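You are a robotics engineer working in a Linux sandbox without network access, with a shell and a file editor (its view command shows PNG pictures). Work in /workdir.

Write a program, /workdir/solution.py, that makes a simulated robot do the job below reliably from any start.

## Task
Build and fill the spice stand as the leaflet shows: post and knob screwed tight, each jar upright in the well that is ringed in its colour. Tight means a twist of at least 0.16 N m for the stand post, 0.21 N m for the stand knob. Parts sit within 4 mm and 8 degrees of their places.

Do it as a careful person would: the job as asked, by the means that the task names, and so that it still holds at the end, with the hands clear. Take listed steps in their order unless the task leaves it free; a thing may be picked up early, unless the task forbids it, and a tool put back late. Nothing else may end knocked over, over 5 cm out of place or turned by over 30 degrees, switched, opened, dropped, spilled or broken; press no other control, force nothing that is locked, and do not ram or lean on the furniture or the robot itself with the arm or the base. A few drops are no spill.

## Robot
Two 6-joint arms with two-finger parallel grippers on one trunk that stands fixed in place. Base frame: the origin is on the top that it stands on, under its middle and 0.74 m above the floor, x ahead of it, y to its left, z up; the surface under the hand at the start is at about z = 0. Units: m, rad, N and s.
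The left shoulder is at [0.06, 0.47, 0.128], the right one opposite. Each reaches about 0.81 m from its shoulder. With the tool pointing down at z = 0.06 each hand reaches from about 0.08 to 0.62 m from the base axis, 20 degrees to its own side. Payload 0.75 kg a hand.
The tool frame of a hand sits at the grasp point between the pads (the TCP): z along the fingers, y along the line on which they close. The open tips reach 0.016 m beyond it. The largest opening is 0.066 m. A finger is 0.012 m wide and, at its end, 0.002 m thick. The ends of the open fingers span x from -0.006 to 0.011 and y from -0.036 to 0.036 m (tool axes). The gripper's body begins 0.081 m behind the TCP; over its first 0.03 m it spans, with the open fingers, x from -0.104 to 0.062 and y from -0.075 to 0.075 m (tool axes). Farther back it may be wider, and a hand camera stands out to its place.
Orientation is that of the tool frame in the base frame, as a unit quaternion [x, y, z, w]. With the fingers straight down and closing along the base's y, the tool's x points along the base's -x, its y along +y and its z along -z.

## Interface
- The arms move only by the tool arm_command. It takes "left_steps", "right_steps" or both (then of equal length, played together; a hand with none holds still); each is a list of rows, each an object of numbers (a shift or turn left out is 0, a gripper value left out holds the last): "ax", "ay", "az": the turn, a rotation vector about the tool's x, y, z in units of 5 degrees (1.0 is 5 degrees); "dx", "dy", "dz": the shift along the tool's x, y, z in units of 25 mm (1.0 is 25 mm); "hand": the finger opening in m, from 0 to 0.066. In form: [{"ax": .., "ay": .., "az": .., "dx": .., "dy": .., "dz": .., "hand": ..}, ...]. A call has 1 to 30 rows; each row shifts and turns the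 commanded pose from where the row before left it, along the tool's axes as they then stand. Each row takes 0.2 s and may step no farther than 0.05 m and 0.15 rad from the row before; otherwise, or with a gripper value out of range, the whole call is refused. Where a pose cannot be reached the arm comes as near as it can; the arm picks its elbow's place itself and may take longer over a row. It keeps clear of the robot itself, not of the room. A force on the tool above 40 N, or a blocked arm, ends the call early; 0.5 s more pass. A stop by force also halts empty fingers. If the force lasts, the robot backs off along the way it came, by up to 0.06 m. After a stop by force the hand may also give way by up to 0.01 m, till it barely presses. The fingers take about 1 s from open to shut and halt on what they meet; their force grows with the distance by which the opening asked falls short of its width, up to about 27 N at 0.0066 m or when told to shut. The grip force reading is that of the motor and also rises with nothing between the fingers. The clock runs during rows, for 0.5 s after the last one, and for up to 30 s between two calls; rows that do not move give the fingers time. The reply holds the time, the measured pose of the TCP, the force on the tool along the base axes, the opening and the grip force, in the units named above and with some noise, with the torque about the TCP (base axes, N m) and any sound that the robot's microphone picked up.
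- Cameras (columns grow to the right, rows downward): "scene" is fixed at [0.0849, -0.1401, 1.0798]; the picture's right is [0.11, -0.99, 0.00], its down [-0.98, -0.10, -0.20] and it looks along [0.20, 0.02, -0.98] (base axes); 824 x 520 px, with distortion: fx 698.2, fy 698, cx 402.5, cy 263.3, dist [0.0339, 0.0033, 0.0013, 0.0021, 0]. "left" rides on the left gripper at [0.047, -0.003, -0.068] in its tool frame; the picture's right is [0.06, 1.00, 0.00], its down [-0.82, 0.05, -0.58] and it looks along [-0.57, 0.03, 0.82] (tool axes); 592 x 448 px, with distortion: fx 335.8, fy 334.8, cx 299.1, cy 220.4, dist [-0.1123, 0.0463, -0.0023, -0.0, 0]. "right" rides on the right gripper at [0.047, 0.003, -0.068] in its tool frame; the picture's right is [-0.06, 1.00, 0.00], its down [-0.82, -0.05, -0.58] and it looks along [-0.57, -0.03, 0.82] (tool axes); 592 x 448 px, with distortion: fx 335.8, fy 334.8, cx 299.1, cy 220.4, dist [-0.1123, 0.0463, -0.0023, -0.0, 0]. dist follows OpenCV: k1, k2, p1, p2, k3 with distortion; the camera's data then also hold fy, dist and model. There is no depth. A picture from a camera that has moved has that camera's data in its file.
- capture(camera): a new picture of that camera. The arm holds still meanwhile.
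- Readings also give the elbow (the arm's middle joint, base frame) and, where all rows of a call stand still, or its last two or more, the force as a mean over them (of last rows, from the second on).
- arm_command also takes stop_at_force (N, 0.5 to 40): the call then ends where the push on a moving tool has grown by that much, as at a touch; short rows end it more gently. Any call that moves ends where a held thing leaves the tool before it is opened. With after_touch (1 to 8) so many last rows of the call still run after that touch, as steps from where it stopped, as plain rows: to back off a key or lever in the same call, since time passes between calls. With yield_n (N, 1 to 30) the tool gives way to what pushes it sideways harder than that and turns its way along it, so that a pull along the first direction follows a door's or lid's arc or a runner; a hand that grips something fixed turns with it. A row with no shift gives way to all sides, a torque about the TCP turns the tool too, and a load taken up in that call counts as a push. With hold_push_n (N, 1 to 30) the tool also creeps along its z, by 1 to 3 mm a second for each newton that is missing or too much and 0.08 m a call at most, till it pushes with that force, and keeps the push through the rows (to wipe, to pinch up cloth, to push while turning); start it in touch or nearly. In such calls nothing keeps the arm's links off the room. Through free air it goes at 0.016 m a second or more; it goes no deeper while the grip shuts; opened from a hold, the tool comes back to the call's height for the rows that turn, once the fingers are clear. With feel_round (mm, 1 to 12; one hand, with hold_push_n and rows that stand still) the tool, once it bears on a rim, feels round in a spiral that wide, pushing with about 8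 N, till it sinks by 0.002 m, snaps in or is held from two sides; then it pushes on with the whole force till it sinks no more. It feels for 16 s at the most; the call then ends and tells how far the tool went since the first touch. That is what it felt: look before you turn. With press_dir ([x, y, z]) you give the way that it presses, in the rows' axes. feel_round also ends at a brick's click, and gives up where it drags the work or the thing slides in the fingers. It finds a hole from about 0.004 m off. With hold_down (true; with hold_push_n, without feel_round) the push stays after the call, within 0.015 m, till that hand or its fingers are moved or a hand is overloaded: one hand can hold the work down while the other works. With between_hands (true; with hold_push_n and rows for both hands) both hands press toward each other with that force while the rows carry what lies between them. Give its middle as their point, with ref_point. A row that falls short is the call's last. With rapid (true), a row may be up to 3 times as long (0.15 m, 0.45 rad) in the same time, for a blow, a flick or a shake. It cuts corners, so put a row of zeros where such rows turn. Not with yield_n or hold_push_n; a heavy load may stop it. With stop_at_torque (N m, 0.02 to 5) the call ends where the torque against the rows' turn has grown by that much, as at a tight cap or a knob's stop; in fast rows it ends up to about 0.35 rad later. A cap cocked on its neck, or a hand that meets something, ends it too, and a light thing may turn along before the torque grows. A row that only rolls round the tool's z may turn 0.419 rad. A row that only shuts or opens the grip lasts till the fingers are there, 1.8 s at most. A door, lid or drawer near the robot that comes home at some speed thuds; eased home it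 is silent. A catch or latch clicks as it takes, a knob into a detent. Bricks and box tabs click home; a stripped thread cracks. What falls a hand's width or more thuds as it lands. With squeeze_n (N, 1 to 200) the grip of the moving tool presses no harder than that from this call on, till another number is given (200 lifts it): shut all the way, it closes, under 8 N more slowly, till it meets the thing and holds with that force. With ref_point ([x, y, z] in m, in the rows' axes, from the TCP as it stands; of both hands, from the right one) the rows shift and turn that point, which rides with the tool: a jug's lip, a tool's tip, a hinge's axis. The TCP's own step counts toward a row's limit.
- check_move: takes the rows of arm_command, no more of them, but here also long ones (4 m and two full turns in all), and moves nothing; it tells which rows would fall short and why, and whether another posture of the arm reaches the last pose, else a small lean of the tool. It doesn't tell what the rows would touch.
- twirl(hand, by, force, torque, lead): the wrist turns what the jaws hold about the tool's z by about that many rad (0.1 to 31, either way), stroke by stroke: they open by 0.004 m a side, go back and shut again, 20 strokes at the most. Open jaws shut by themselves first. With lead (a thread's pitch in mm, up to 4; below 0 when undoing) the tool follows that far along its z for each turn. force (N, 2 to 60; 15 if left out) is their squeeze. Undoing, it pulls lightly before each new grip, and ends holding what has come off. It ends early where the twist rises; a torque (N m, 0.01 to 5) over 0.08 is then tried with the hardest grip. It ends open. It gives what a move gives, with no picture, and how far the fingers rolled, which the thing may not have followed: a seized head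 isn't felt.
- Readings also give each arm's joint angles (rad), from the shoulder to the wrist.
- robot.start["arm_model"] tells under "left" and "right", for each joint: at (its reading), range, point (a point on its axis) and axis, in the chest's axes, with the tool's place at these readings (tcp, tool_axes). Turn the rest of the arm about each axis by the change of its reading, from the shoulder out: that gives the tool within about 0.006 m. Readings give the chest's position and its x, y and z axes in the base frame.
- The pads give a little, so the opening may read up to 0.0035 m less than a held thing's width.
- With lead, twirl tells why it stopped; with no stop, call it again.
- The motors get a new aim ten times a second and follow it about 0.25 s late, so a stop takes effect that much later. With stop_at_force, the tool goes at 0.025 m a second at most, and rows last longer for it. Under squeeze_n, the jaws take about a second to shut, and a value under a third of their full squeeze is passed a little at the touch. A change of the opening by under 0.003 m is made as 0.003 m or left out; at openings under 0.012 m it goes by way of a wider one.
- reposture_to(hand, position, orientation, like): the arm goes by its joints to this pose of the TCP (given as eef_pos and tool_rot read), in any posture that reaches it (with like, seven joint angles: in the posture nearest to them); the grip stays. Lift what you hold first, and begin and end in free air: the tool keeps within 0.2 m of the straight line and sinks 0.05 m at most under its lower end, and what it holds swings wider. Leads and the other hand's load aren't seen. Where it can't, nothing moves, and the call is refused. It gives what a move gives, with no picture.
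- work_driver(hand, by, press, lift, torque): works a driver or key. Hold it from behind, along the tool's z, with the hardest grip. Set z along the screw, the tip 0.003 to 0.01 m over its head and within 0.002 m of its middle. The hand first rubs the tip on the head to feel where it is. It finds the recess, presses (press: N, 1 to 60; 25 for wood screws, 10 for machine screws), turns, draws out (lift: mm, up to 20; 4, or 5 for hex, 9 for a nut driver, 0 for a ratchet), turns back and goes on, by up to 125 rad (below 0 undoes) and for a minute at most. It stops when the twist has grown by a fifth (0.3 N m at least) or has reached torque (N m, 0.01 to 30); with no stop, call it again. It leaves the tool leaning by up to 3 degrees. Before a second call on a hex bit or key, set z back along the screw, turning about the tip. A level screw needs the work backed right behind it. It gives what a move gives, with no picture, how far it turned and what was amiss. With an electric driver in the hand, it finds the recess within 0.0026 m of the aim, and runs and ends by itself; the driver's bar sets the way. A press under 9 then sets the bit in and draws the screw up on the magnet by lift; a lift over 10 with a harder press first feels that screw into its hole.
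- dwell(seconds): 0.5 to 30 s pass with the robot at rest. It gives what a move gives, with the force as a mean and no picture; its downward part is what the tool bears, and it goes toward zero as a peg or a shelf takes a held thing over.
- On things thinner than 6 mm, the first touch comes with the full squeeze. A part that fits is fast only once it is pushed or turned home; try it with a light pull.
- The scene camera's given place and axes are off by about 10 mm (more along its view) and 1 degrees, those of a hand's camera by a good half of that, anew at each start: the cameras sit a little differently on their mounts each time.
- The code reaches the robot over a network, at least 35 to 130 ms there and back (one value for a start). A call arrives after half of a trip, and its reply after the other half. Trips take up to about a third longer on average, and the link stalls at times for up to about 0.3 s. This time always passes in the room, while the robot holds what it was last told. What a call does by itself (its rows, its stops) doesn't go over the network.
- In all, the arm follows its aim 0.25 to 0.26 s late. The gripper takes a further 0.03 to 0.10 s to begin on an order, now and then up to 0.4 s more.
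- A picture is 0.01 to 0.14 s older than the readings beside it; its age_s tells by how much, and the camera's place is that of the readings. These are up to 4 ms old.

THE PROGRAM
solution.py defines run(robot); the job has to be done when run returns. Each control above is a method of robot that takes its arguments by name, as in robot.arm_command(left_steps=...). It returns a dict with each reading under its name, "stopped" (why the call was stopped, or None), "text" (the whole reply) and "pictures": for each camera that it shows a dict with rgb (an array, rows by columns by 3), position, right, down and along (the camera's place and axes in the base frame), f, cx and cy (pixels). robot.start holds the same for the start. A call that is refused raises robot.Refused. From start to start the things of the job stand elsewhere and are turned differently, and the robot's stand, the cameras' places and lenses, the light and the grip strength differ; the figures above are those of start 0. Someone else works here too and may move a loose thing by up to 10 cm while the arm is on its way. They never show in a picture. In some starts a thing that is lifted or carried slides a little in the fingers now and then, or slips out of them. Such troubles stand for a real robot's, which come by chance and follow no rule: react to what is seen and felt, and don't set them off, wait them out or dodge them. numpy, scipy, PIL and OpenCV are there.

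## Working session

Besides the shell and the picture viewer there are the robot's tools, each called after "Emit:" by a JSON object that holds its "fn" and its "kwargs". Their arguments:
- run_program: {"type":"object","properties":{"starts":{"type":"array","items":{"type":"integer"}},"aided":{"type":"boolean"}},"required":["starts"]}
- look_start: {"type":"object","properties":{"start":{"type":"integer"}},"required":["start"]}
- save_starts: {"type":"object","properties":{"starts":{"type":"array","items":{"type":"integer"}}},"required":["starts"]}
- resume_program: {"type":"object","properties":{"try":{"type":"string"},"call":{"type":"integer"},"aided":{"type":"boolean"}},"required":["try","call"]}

Start 0 reads:
time_s: 0.0
left_eef_pos: [0.3836, 0.229, 0.2196]
left_tool_rot: [0.0, 1.0, 0.004, -0.004]
left_contact_force: [0.4, 0.3, -0.6]
left_ft_torque: [-0.02, -0.05, -0.01]
left_finger_gap: 0.066
left_grasp_force: 0.0
left_joint angles: [0.641, 0.157, 0.0, 1.4, -0.002, 1.597, 0.639]
left_elbow: [0.1452, 0.4069, 0.4147]
right_eef_pos: [0.3491, -0.0611, 0.2174]
right_tool_rot: [0.001, 1.0, -0.006, -0.004]
right_contact_force: [0.6, 0.6, -0.3]
right_ft_torque: [0.04, 0.01, 0.03]
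right_finger_gap: 0.066
right_grasp_force: 0.0
right_joint angles: [0.956, 0.571, 0.0, 0.768, 0.0, 1.819, 0.956]
right_elbow: [0.182, -0.2969, 0.3481]
chest position: [0.0001, 0.0, 0.1281]
chest axes: [[1.0, -0.0004, 0.0], [0.0004, 1.0, 0.0], [0.0, 0.0, 1.0]]
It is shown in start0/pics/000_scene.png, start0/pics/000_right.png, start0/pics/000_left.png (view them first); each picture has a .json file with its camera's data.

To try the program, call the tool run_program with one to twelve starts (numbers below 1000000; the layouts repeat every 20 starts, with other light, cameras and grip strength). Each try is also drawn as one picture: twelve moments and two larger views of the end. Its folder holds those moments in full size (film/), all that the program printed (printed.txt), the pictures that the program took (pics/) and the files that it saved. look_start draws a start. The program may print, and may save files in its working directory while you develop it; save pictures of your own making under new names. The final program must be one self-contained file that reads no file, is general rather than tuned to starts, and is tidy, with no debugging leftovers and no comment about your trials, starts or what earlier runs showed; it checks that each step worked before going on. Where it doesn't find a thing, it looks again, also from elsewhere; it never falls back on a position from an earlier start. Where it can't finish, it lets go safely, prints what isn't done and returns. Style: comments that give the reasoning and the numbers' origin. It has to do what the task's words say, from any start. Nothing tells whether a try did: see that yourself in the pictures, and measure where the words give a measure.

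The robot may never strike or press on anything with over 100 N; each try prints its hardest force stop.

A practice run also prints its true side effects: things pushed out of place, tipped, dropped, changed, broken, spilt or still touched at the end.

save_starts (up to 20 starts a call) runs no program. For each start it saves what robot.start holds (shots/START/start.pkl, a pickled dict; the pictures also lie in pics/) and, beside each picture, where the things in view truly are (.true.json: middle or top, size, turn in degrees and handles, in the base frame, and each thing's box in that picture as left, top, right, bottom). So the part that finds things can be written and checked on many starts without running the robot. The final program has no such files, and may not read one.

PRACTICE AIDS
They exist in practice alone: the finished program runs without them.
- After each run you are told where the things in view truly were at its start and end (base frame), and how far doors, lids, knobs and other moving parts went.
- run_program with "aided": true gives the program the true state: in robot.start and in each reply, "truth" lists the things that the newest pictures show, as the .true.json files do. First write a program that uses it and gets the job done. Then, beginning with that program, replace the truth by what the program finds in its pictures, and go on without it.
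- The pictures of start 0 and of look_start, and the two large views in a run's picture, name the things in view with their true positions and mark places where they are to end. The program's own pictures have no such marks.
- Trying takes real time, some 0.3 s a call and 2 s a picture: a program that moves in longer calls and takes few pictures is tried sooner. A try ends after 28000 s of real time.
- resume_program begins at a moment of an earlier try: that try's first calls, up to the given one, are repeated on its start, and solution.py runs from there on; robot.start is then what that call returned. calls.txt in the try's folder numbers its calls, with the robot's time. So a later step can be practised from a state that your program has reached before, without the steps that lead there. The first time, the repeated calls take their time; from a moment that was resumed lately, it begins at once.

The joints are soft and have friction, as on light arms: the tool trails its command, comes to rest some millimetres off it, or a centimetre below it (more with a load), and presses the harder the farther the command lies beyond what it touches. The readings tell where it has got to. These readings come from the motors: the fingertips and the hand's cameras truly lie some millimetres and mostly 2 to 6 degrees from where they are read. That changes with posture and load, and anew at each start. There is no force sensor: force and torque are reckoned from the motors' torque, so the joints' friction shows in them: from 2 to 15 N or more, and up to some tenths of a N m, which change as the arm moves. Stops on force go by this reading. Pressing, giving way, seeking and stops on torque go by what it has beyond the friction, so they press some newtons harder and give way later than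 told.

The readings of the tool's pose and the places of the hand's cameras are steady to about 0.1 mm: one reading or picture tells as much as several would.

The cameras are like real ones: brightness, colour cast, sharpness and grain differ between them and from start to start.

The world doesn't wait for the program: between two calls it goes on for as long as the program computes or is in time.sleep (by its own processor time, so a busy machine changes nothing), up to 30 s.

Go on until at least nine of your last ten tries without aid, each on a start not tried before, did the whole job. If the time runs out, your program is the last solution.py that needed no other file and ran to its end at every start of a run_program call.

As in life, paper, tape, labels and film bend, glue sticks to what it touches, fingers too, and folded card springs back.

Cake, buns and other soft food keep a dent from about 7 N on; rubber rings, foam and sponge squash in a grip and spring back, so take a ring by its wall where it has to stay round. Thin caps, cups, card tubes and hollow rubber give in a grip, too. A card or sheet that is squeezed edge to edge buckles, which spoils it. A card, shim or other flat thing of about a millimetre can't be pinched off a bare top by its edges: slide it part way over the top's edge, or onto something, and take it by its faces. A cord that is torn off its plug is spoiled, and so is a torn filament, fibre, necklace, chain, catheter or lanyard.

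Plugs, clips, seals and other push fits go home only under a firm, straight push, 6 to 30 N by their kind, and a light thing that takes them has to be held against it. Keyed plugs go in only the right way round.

```bash
cd /workdir; ls -laR . | head -50; cat start0/pics/*.json; nproc; free -g; python3 -V; pip list 2>/dev/null | head -80
```

```text
.:
total 16
drwxr-xr-x  4 agent agent 4096 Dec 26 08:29 .
drwxr-xr-x 22 root  root  4096 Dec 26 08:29 ..
drwxr-xr-x  2 agent agent 4096 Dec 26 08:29 pics
drwxr-xr-x  3 agent agent 4096 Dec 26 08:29 start0

./pics:
total 8
drwxr-xr-x 2 agent agent 4096 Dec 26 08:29 .
drwxr-xr-x 4 agent agent 4096 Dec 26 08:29 ..

./start0:
total 12
drwxr-xr-x 3 agent agent 4096 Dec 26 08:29 .
drwxr-xr-x 4 agent agent 4096 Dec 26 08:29 ..
drwxr-xr-x 2 agent agent 4096 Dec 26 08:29 pics

./start0/pics:
total 1260
drwxr-xr-x 2 agent agent   4096 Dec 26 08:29 .
drwxr-xr-x 3 agent agent   4096 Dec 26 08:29 ..
-rw-r--r-- 1 agent agent    271 Jan  1  1970 000_left.json
-rw-r--r-- 1 agent agent 299165 Jan  1  1970 000_left.png
-rw-r--r-- 1 agent agent    275 Jan  1  1970 000_right.json
-rw-r--r-- 1 agent agent 341747 Jan  1  1970 000_right.png
-rw-r--r-- 1 agent agent    276 Jan  1  1970 000_scene.json
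-rw-r--r-- 1 agent agent 622247 Jan  1  1970 000_scene.png
{"position": [0.3371, 0.2258, 0.289], "right": [-0.0592, 0.9982, 0.01], "down": [0.8212, 0.0429, 0.569], "along": [0.5676, 0.0418, -0.8222], "f": 335.8, "cx": 299.1, "cy": 220.4, "fy": 334.8, "dist": [-0.1123, 0.0463, -0.0023, -0.0, 0], "model": "radial", "age_s": 0.027}{"position": [0.303, -0.0574, 0.2859], "right": [0.0609, 0.9981, -0.0121], "down": [0.821, -0.0432, 0.5693], "along": [0.5676, -0.0446, -0.822], "f": 335.8, "cx": 299.1, "cy": 220.4, "fy": 334.8, "dist": [-0.1123, 0.0463, -0.0023, -0.0, 0], "model": "radial", "age_s": 0.046}{"position": [0.0849, -0.1401, 1.0798], "right": [0.1057, -0.9944, 0.0], "down": [-0.9751, -0.1037, -0.1962], "along": [0.1951, 0.0207, -0.9806], "f": 698.2, "cx": 402.5, "cy": 263.3, "fy": 698.0, "dist": [0.0339, 0.0033, 0.0013, 0.0021, 0], "model": "radial", "age_s": 0.052}2
               total        used        free      shared  buff/cache   available
Mem:               3           0           3           0           0           3
Swap:              0           0           0
Python 3.13.15
```

View /workdir/start0/pics/000_scene.png

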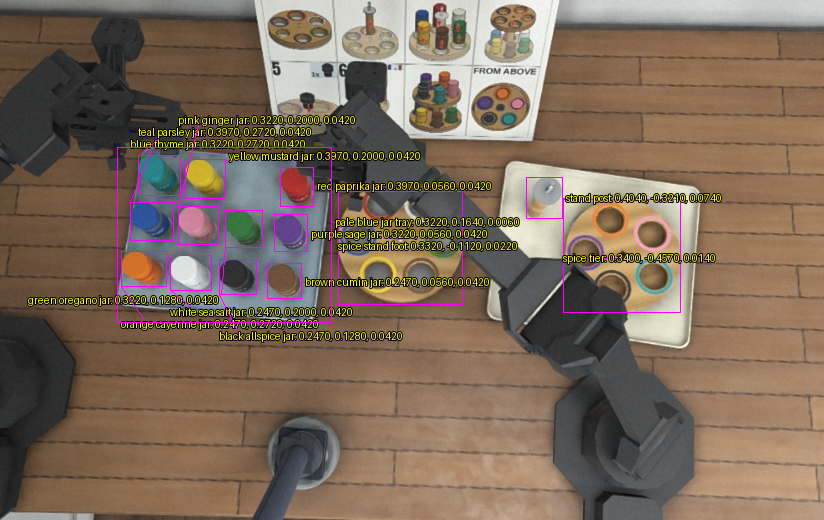

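View /workdir/start0/pics/000_right.png

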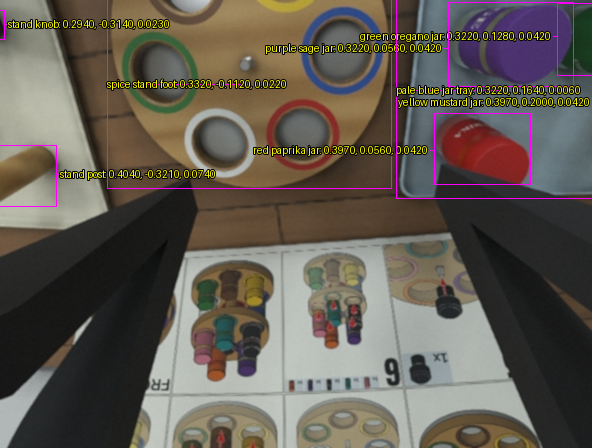

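View /workdir/start0/pics/000_left.png

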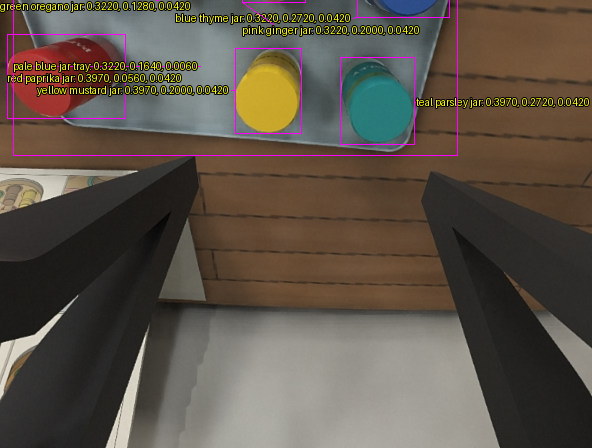

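Emit:
{"fn": "save_starts", "kwargs": {"starts": [0,1,2,3,4,5,6,7,8,9,10,11,12,13,14,15,16,17,18,19]}}

```text
shots/0: start.pkl, pics/000_scene.true.json, pics/000_right.true.json, pics/000_left.true.json
shots/1: start.pkl, pics/000_scene.true.json, pics/000_right.true.json, pics/000_left.true.json
shots/2: start.pkl, pics/000_scene.true.json, pics/000_right.true.json, pics/000_left.true.json
shots/3: start.pkl, pics/000_scene.true.json, pics/000_right.true.json, pics/000_left.true.json
shots/4: start.pkl, pics/000_scene.true.json, pics/000_right.true.json, pics/000_left.true.json
shots/5: start.pkl, pics/000_scene.true.json, pics/000_right.true.json, pics/000_left.true.json
shots/6: start.pkl, pics/000_scene.true.json, pics/000_right.true.json, pics/000_left.true.json
shots/7: start.pkl, pics/000_scene.true.json, pics/000_right.true.json, pics/000_left.true.json
shots/8: start.pkl, pics/000_scene.true.json, pics/000_right.true.json, pics/000_left.true.json
shots/9: start.pkl, pics/000_scene.true.json, pics/000_right.true.json, pics/000_left.true.json
shots/10: start.pkl, pics/000_scene.true.json, pics/000_right.true.json, pics/000_left.true.json
shots/11: start.pkl, pics/000_scene.true.json, pics/000_right.true.json, pics/000_left.true.json
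shots/12: start.pkl, pics/000_scene.true.json, pics/000_right.true.json, pics/000_left.true.json
shots/13: start.pkl, pics/000_scene.true.json, pics/000_right.true.json, pics/000_left.true.json
shots/14: start.pkl, pics/000_scene.true.json, pics/000_right.true.json, pics/000_left.true.json
shots/15: start.pkl, pics/000_scene.true.json, pics/000_right.true.json, pics/000_left.true.json
shots/16: start.pkl, pics/000_scene.true.json, pics/000_right.true.json, pics/000_left.true.json
shots/17: start.pkl, pics/000_scene.true.json, pics/000_right.true.json, pics/000_left.true.json
shots/18: start.pkl, pics/000_scene.true.json, pics/000_right.true.json, pics/000_left.true.json
shots/19: start.pkl, pics/000_scene.true.json, pics/000_right.true.json, pics/000_left.true.json
```

```bash
cd /workdir; ls; ls -R shots | head -40; python3 -c "
import numpy, scipy, cv2, PIL; print(numpy.__version__, scipy.__version__, cv2.__version__, PIL.__version__)"; python3 -c "import matplotlib" ; python3 -c "import mujoco"
```

```text
pics
shots
start0
shots:
0
1
10
11
12
13
14
15
16
17
18
19
2
3
4
5
6
7
8
9

shots/0:
pics
start.pkl

shots/0/pics:
000_left.json
000_left.png
000_left.true.json
000_right.json
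000_right.png
000_right.true.json
000_scene.json
000_scene.png
000_scene.true.json

shots/1:
pics
start.pkl
2.3.5 1.16.1 4.12.0 12.3.0Traceback (most recent call last):
  File "<string>", line 1, in <module>
    import matplotlib
ModuleNotFoundError: No module named 'matplotlib'
```

```bash
cd /workdir; cat shots/0/pics/000_scene.true.json; echo; cat shots/0/pics/000_right.true.json; echo; python3 -c "
import pickle
d=pickle.load(open('shots/0/start.pkl','rb'))
for k,v in d.items():
    if k=='pictures':
        for c,p in v.items(): print(c,{a:(b if a!='rgb' else b.shape) for a,b in p.items()})
    else: print(k,repr(v))
"
mkdir -p tmp; python3 -c "
from PIL import Image
for g in range(5):
    M=Image.new('RGB',(824*2,520*2))
    for i in range(4):
        M.paste(Image.open(f'shots/{g*4+i}/pics/000_scene.png'),(824*(i%2),520*(i//2)))
    M.save(f'tmp/m{g}.png')
"
```

```text
{"time_s": 0.0, "things": [{"name": "spice stand foot", "centre": [0.332, -0.112, 0.022], "size": [0.196, 0.196, 0.044], "yaw": -86.0, "tilt": 0, "foot_top_z": [0.0, 0.044], "box": [338, 191, 462, 304]}, {"name": "spice tier", "centre": [0.34, -0.457, 0.014], "size": [0.176, 0.176, 0.02], "yaw": -69.0, "tilt": 0, "foot_top_z": [0.004, 0.024], "box": [563, 199, 680, 312]}, {"name": "green oregano jar", "centre": [0.322, 0.128, 0.042], "size": [0.04, 0.04, 0.076], "yaw": -6.0, "tilt": 0, "foot_top_z": [0.004, 0.081], "box": [225, 210, 262, 247]}, {"name": "white sea salt jar", "centre": [0.247, 0.2, 0.042], "size": [0.04, 0.04, 0.076], "yaw": 1.0, "tilt": 0, "foot_top_z": [0.004, 0.081], "box": [170, 255, 211, 290]}, {"name": "red paprika jar", "centre": [0.397, 0.056, 0.042], "size": [0.04, 0.04, 0.076], "yaw": 8.0, "tilt": 0, "foot_top_z": [0.004, 0.081], "box": [280, 167, 313, 206]}, {"name": "blue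 thyme jar", "centre": [0.322, 0.272, 0.042], "size": [0.04, 0.04, 0.076], "yaw": 15.0, "tilt": 0, "foot_top_z": [0.004, 0.081], "box": [130, 202, 173, 240]}, {"name": "yellow mustard jar", "centre": [0.397, 0.2, 0.042], "size": [0.04, 0.04, 0.076], "yaw": -6.0, "tilt": 0, "foot_top_z": [0.004, 0.081], "box": [185, 159, 225, 198]}, {"name": "brown cumin jar", "centre": [0.247, 0.056, 0.042], "size": [0.04, 0.04, 0.076], "yaw": 1.0, "tilt": 0, "foot_top_z": [0.004, 0.081], "box": [267, 263, 301, 298]}, {"name": "orange cayenne jar", "centre": [0.247, 0.272, 0.042], "size": [0.04, 0.04, 0.076], "yaw": 8.0, "tilt": 0, "foot_top_z": [0.004, 0.081], "box": [121, 251, 166, 286]}, {"name": "purple sage jar", "centre": [0.322, 0.056, 0.042], "size": [0.04, 0.04, 0.076], "yaw": 15.0, "tilt": 0, "foot_top_z": [0.004, 0.081], "box": [274, 214, 307, 251]}, {"name": "black allspice jar", "centre": [0.247, 0.128, 0.042], "size": [0.04, 0.04, 0.076], "yaw": -6.0, "tilt": 0, "foot_top_z": [0.004, 0.081], "box": [219, 259, 256, 294]}, {"name": "teal parsley jar", "centre": [0.397, 0.272, 0.042], "size": [0.04, 0.04, 0.076], "yaw": 1.0, "tilt": 0, "foot_top_z": [0.004, 0.081], "box": [138, 155, 180, 195]}, {"name": "pink ginger jar", "centre": [0.322, 0.2, 0.042], "size": [0.04, 0.04, 0.076], "yaw": 8.0, "tilt": 0, "foot_top_z": [0.004, 0.081], "box": [178, 206, 218, 244]}, {"name": "stand post", "centre": [0.404, -0.321, 0.074], "size": [0.042, 0.042, 0.139], "yaw": -94.0, "tilt": 0, "foot_top_z": [0.004, 0.143], "box": [526, 177, 562, 218]}, {"name": "stand knob", "centre": [0.294, -0.314, 0.023], "size": [0.032, 0.032, 0.037], "yaw": -94.0, "tilt": 0, "foot_top_z": [0.004, 0.041]}, {"name": "pale blue jar tray", "centre": [0.322, 0.164, 0.006], "size": [0.31, 0.26, 0.012], "yaw": -90.0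, "tilt": 0, "foot_top_z": [0.0, 0.012], "box": [117, 147, 331, 322]}]}
{"time_s": 0.0, "things": [{"name": "spice stand foot", "centre": [0.332, -0.112, 0.022], "size": [0.196, 0.196, 0.044], "yaw": -86.0, "tilt": 0, "foot_top_z": [0.0, 0.044], "box": [107, -16, 391, 188]}, {"name": "spice tier", "centre": [0.34, -0.457, 0.014], "size": [0.176, 0.176, 0.02], "yaw": -69.0, "tilt": 0, "foot_top_z": [0.004, 0.024]}, {"name": "green oregano jar", "centre": [0.322, 0.128, 0.042], "size": [0.04, 0.04, 0.076], "yaw": -6.0, "tilt": 0, "foot_top_z": [0.004, 0.081], "box": [557, 3, 606, 75]}, {"name": "white sea salt jar", "centre": [0.247, 0.2, 0.042], "size": [0.04, 0.04, 0.076], "yaw": 1.0, "tilt": 0, "foot_top_z": [0.004, 0.081]}, {"name": "red paprika jar", "centre": [0.397, 0.056, 0.042], "size": [0.04, 0.04, 0.076], "yaw": 8.0, "tilt": 0, "foot_top_z": [0.004, 0.081], "box": [434, 113, 530, 184]}, {"name": "blue thyme jar", "centre": [0.322, 0.272, 0.042], "size": [0.04, 0.04, 0.076], "yaw": 15.0, "tilt": 0, "foot_top_z": [0.004, 0.081]}, {"name": "yellow mustard jar", "centre": [0.397, 0.2, 0.042], "size": [0.04, 0.04, 0.076], "yaw": -6.0, "tilt": 0, "foot_top_z": [0.004, 0.081], "box": [596, 125, 605, 156]}, {"name": "brown cumin jar", "centre": [0.247, 0.056, 0.042], "size": [0.04, 0.04, 0.076], "yaw": 1.0, "tilt": 0, "foot_top_z": [0.004, 0.081]}, {"name": "orange cayenne jar", "centre": [0.247, 0.272, 0.042], "size": [0.04, 0.04, 0.076], "yaw": 8.0, "tilt": 0, "foot_top_z": [0.004, 0.081]}, {"name": "purple sage jar", "centre": [0.322, 0.056, 0.042], "size": [0.04, 0.04, 0.076], "yaw": 15.0, "tilt": 0, "foot_top_z": [0.004, 0.081], "box": [448, 2, 573, 86]}, {"name": "black allspice jar", "centre": [0.247, 0.128, 0.042], "size": [0.04, 0.04, 0.076], "yaw": -6.0, "tilt":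 0, "foot_top_z": [0.004, 0.081]}, {"name": "teal parsley jar", "centre": [0.397, 0.272, 0.042], "size": [0.04, 0.04, 0.076], "yaw": 1.0, "tilt": 0, "foot_top_z": [0.004, 0.081]}, {"name": "pink ginger jar", "centre": [0.322, 0.2, 0.042], "size": [0.04, 0.04, 0.076], "yaw": 8.0, "tilt": 0, "foot_top_z": [0.004, 0.081]}, {"name": "stand post", "centre": [0.404, -0.321, 0.074], "size": [0.042, 0.042, 0.139], "yaw": -94.0, "tilt": 0, "foot_top_z": [0.004, 0.143], "box": [-7, 145, 56, 206]}, {"name": "stand knob", "centre": [0.294, -0.314, 0.023], "size": [0.032, 0.032, 0.037], "yaw": -94.0, "tilt": 0, "foot_top_z": [0.004, 0.041], "box": [-8, 10, 4, 39]}, {"name": "pale blue jar tray", "centre": [0.322, 0.164, 0.006], "size": [0.31, 0.26, 0.012], "yaw": -90.0, "tilt": 0, "foot_top_z": [0.0, 0.012], "box": [396, -16, 607, 198]}]}
stopped None
text 'time_s: 0.0\nleft_eef_pos: [0.3836, 0.229, 0.2196]\nleft_tool_rot: [0.0, 1.0, 0.004, -0.004]\nleft_contact_force: [0.4, 0.3, -0.6]\nleft_ft_torque: [-0.02, -0.05, -0.01]\nleft_finger_gap: 0.066\nleft_grasp_force: 0.0\nleft_joint angles: [0.641, 0.157, 0.0, 1.4, -0.002, 1.597, 0.639]\nleft_elbow: [0.1452, 0.4069, 0.4147]\nright_eef_pos: [0.3491, -0.0611, 0.2174]\nright_tool_rot: [0.001, 1.0, -0.006, -0.004]\nright_contact_force: [0.6, 0.6, -0.3]\nright_ft_torque: [0.04, 0.01, 0.03]\nright_finger_gap: 0.066\nright_grasp_force: 0.0\nright_joint angles: [0.956, 0.571, 0.0, 0.768, 0.0, 1.819, 0.956]\nright_elbow: [0.182, -0.2969, 0.3481]\nchest position: [0.0001, 0.0, 0.1281]\nchest axes: [[1.0, -0.0004, 0.0], [0.0004, 1.0, 0.0], [0.0, 0.0, 1.0]]'
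time_s 0.0
left_eef_pos [0.3836, 0.229, 0.2196]
left_tool_rot [0.0, 1.0, 0.004, -0.004]
left_contact_force [0.4, 0.3, -0.6]
left_ft_torque [-0.02, -0.05, -0.01]
left_finger_gap 0.066
left_grasp_force 0.0
left_joint angles [0.641, 0.157, 0.0, 1.4, -0.002, 1.597, 0.639]
left_elbow [0.1452, 0.4069, 0.4147]
right_eef_pos [0.3491, -0.0611, 0.2174]
right_tool_rot [0.001, 1.0, -0.006, -0.004]
right_contact_force [0.6, 0.6, -0.3]
right_ft_torque [0.04, 0.01, 0.03]
right_finger_gap 0.066
right_grasp_force 0.0
right_joint angles [0.956, 0.571, 0.0, 0.768, 0.0, 1.819, 0.956]
right_elbow [0.182, -0.2969, 0.3481]
chest position [0.0001, 0.0, 0.1281]
chest axes [[1.0, -0.0004, 0.0], [0.0004, 1.0, 0.0], [0.0, 0.0, 1.0]]
scene {'position': array([ 0.0849, -0.1401,  1.0798]), 'right': array([ 0.1057, -0.9944,  0.    ]), 'down': array([-0.9751, -0.1037, -0.1962]), 'along': array([ 0.1951,  0.0207, -0.9806]), 'f': 698.2, 'cx': 402.5, 'cy': 263.3, 'fy': 698.0, 'dist': array([0.0339, 0.0033, 0.0013, 0.0021, 0.    ]), 'model': 'radial', 'age_s': 0.052, 'rgb': (520, 824, 3)}
right {'position': array([ 0.303 , -0.0574,  0.2859]), 'right': array([ 0.0609,  0.9981, -0.0121]), 'down': array([ 0.821 , -0.0432,  0.5693]), 'along': array([ 0.5676, -0.0446, -0.822 ]), 'f': 335.8, 'cx': 299.1, 'cy': 220.4, 'fy': 334.8, 'dist': array([-0.1123,  0.0463, -0.0023, -0.    ,  0.    ]), 'model': 'radial', 'age_s': 0.046, 'rgb': (448, 592, 3)}
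left {'position': array([0.3371, 0.2258, 0.289 ]), 'right': array([-0.0592,  0.9982,  0.01  ]), 'down': array([0.8212, 0.0429, 0.569 ]), 'along': array([ 0.5676,  0.0418, -0.8222]), 'f': 335.8, 'cx': 299.1, 'cy': 220.4, 'fy': 334.8, 'dist': array([-0.1123,  0.0463, -0.0023, -0.    ,  0.    ]), 'model': 'radial', 'age_s': 0.027, 'rgb': (448, 592, 3)}
arm_model {'left': {'at': [0.64071, 0.15778, 0.0, 1.39923, -0.00122, 1.59715, 0.63966], 'range': [[-3.05433, 3.05433], [-1.81514, 1.22173], [0.0, 0.0], [0.03491, 3.10669], [-3.05433, 3.05433], [-1.8326, 2.19911], [-3.05433, 3.05433]], 'point': [[0.06, 0.47, -0.048], [0.06, 0.47, 0.0], [0.06, 0.47, 0.0], [0.1449, 0.4067, 0.287], [0.3052, 0.2871, 0.2897], [0.3854, 0.2273, 0.2911], [0.3844, 0.2282, 0.1864]], 'axis': [[0.0, 0.0, -1.0], [0.5978, 0.8016, 0.0], [0.0, 0.0, 0.0], [0.5978, 0.8016, 0.0], [-0.8016, 0.5978, -0.0138], [0.5978, 0.8016, 0.0012], [0.0093, -0.0085, 0.9999]], 'slides': [False, False, False, False, False, False, False], 'tcp': [0.3836, 0.229, 0.0914], 'tool_axes': [[-1.0, 0.0003, 0.0085], [0.0004, 1.0, 0.0085], [-0.0085, 0.0085, -0.9999]]}, 'right': {'at': [0.95574, 0.57142, 0.0, 0.76725, 0.00017, 1.81863, 0.95574], 'range': [[-3.05433, 3.05433], [-1.81514, 1.22173], [0.0, 0.0], [0.03491, 3.10669], [-3.05433, 3.05433], [-1.8326, 2.19911], [-3.05433, 3.05433]], 'point': [[0.06, -0.47, -0.048], [0.06, -0.47, 0.0], [0.06, -0.47, 0.0], [0.1825, -0.2966, 0.2202], [0.2948, -0.1376, 0.2662], [0.351, -0.0581, 0.2892], [0.35, -0.0594, 0.1845]], 'axis': [[0.0, 0.0, 1.0], [-0.8168, 0.577, 0.0], [0.0, 0.0, 0.0], [-0.8168, 0.577, 0.0], [0.5615, 0.7949, 0.23], [-0.8168, 0.5769, 0.0002], [-0.0092, -0.0127, -0.9999]], 'slides': [False, False, False, False, False, False, False], 'tcp': [0.3492, -0.0606, 0.0895], 'tool_axes': [[-1.0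, 0.0007, 0.0084], [0.0006, 0.9999, -0.0127], [-0.0084, -0.0127, -0.9999]]}}
```

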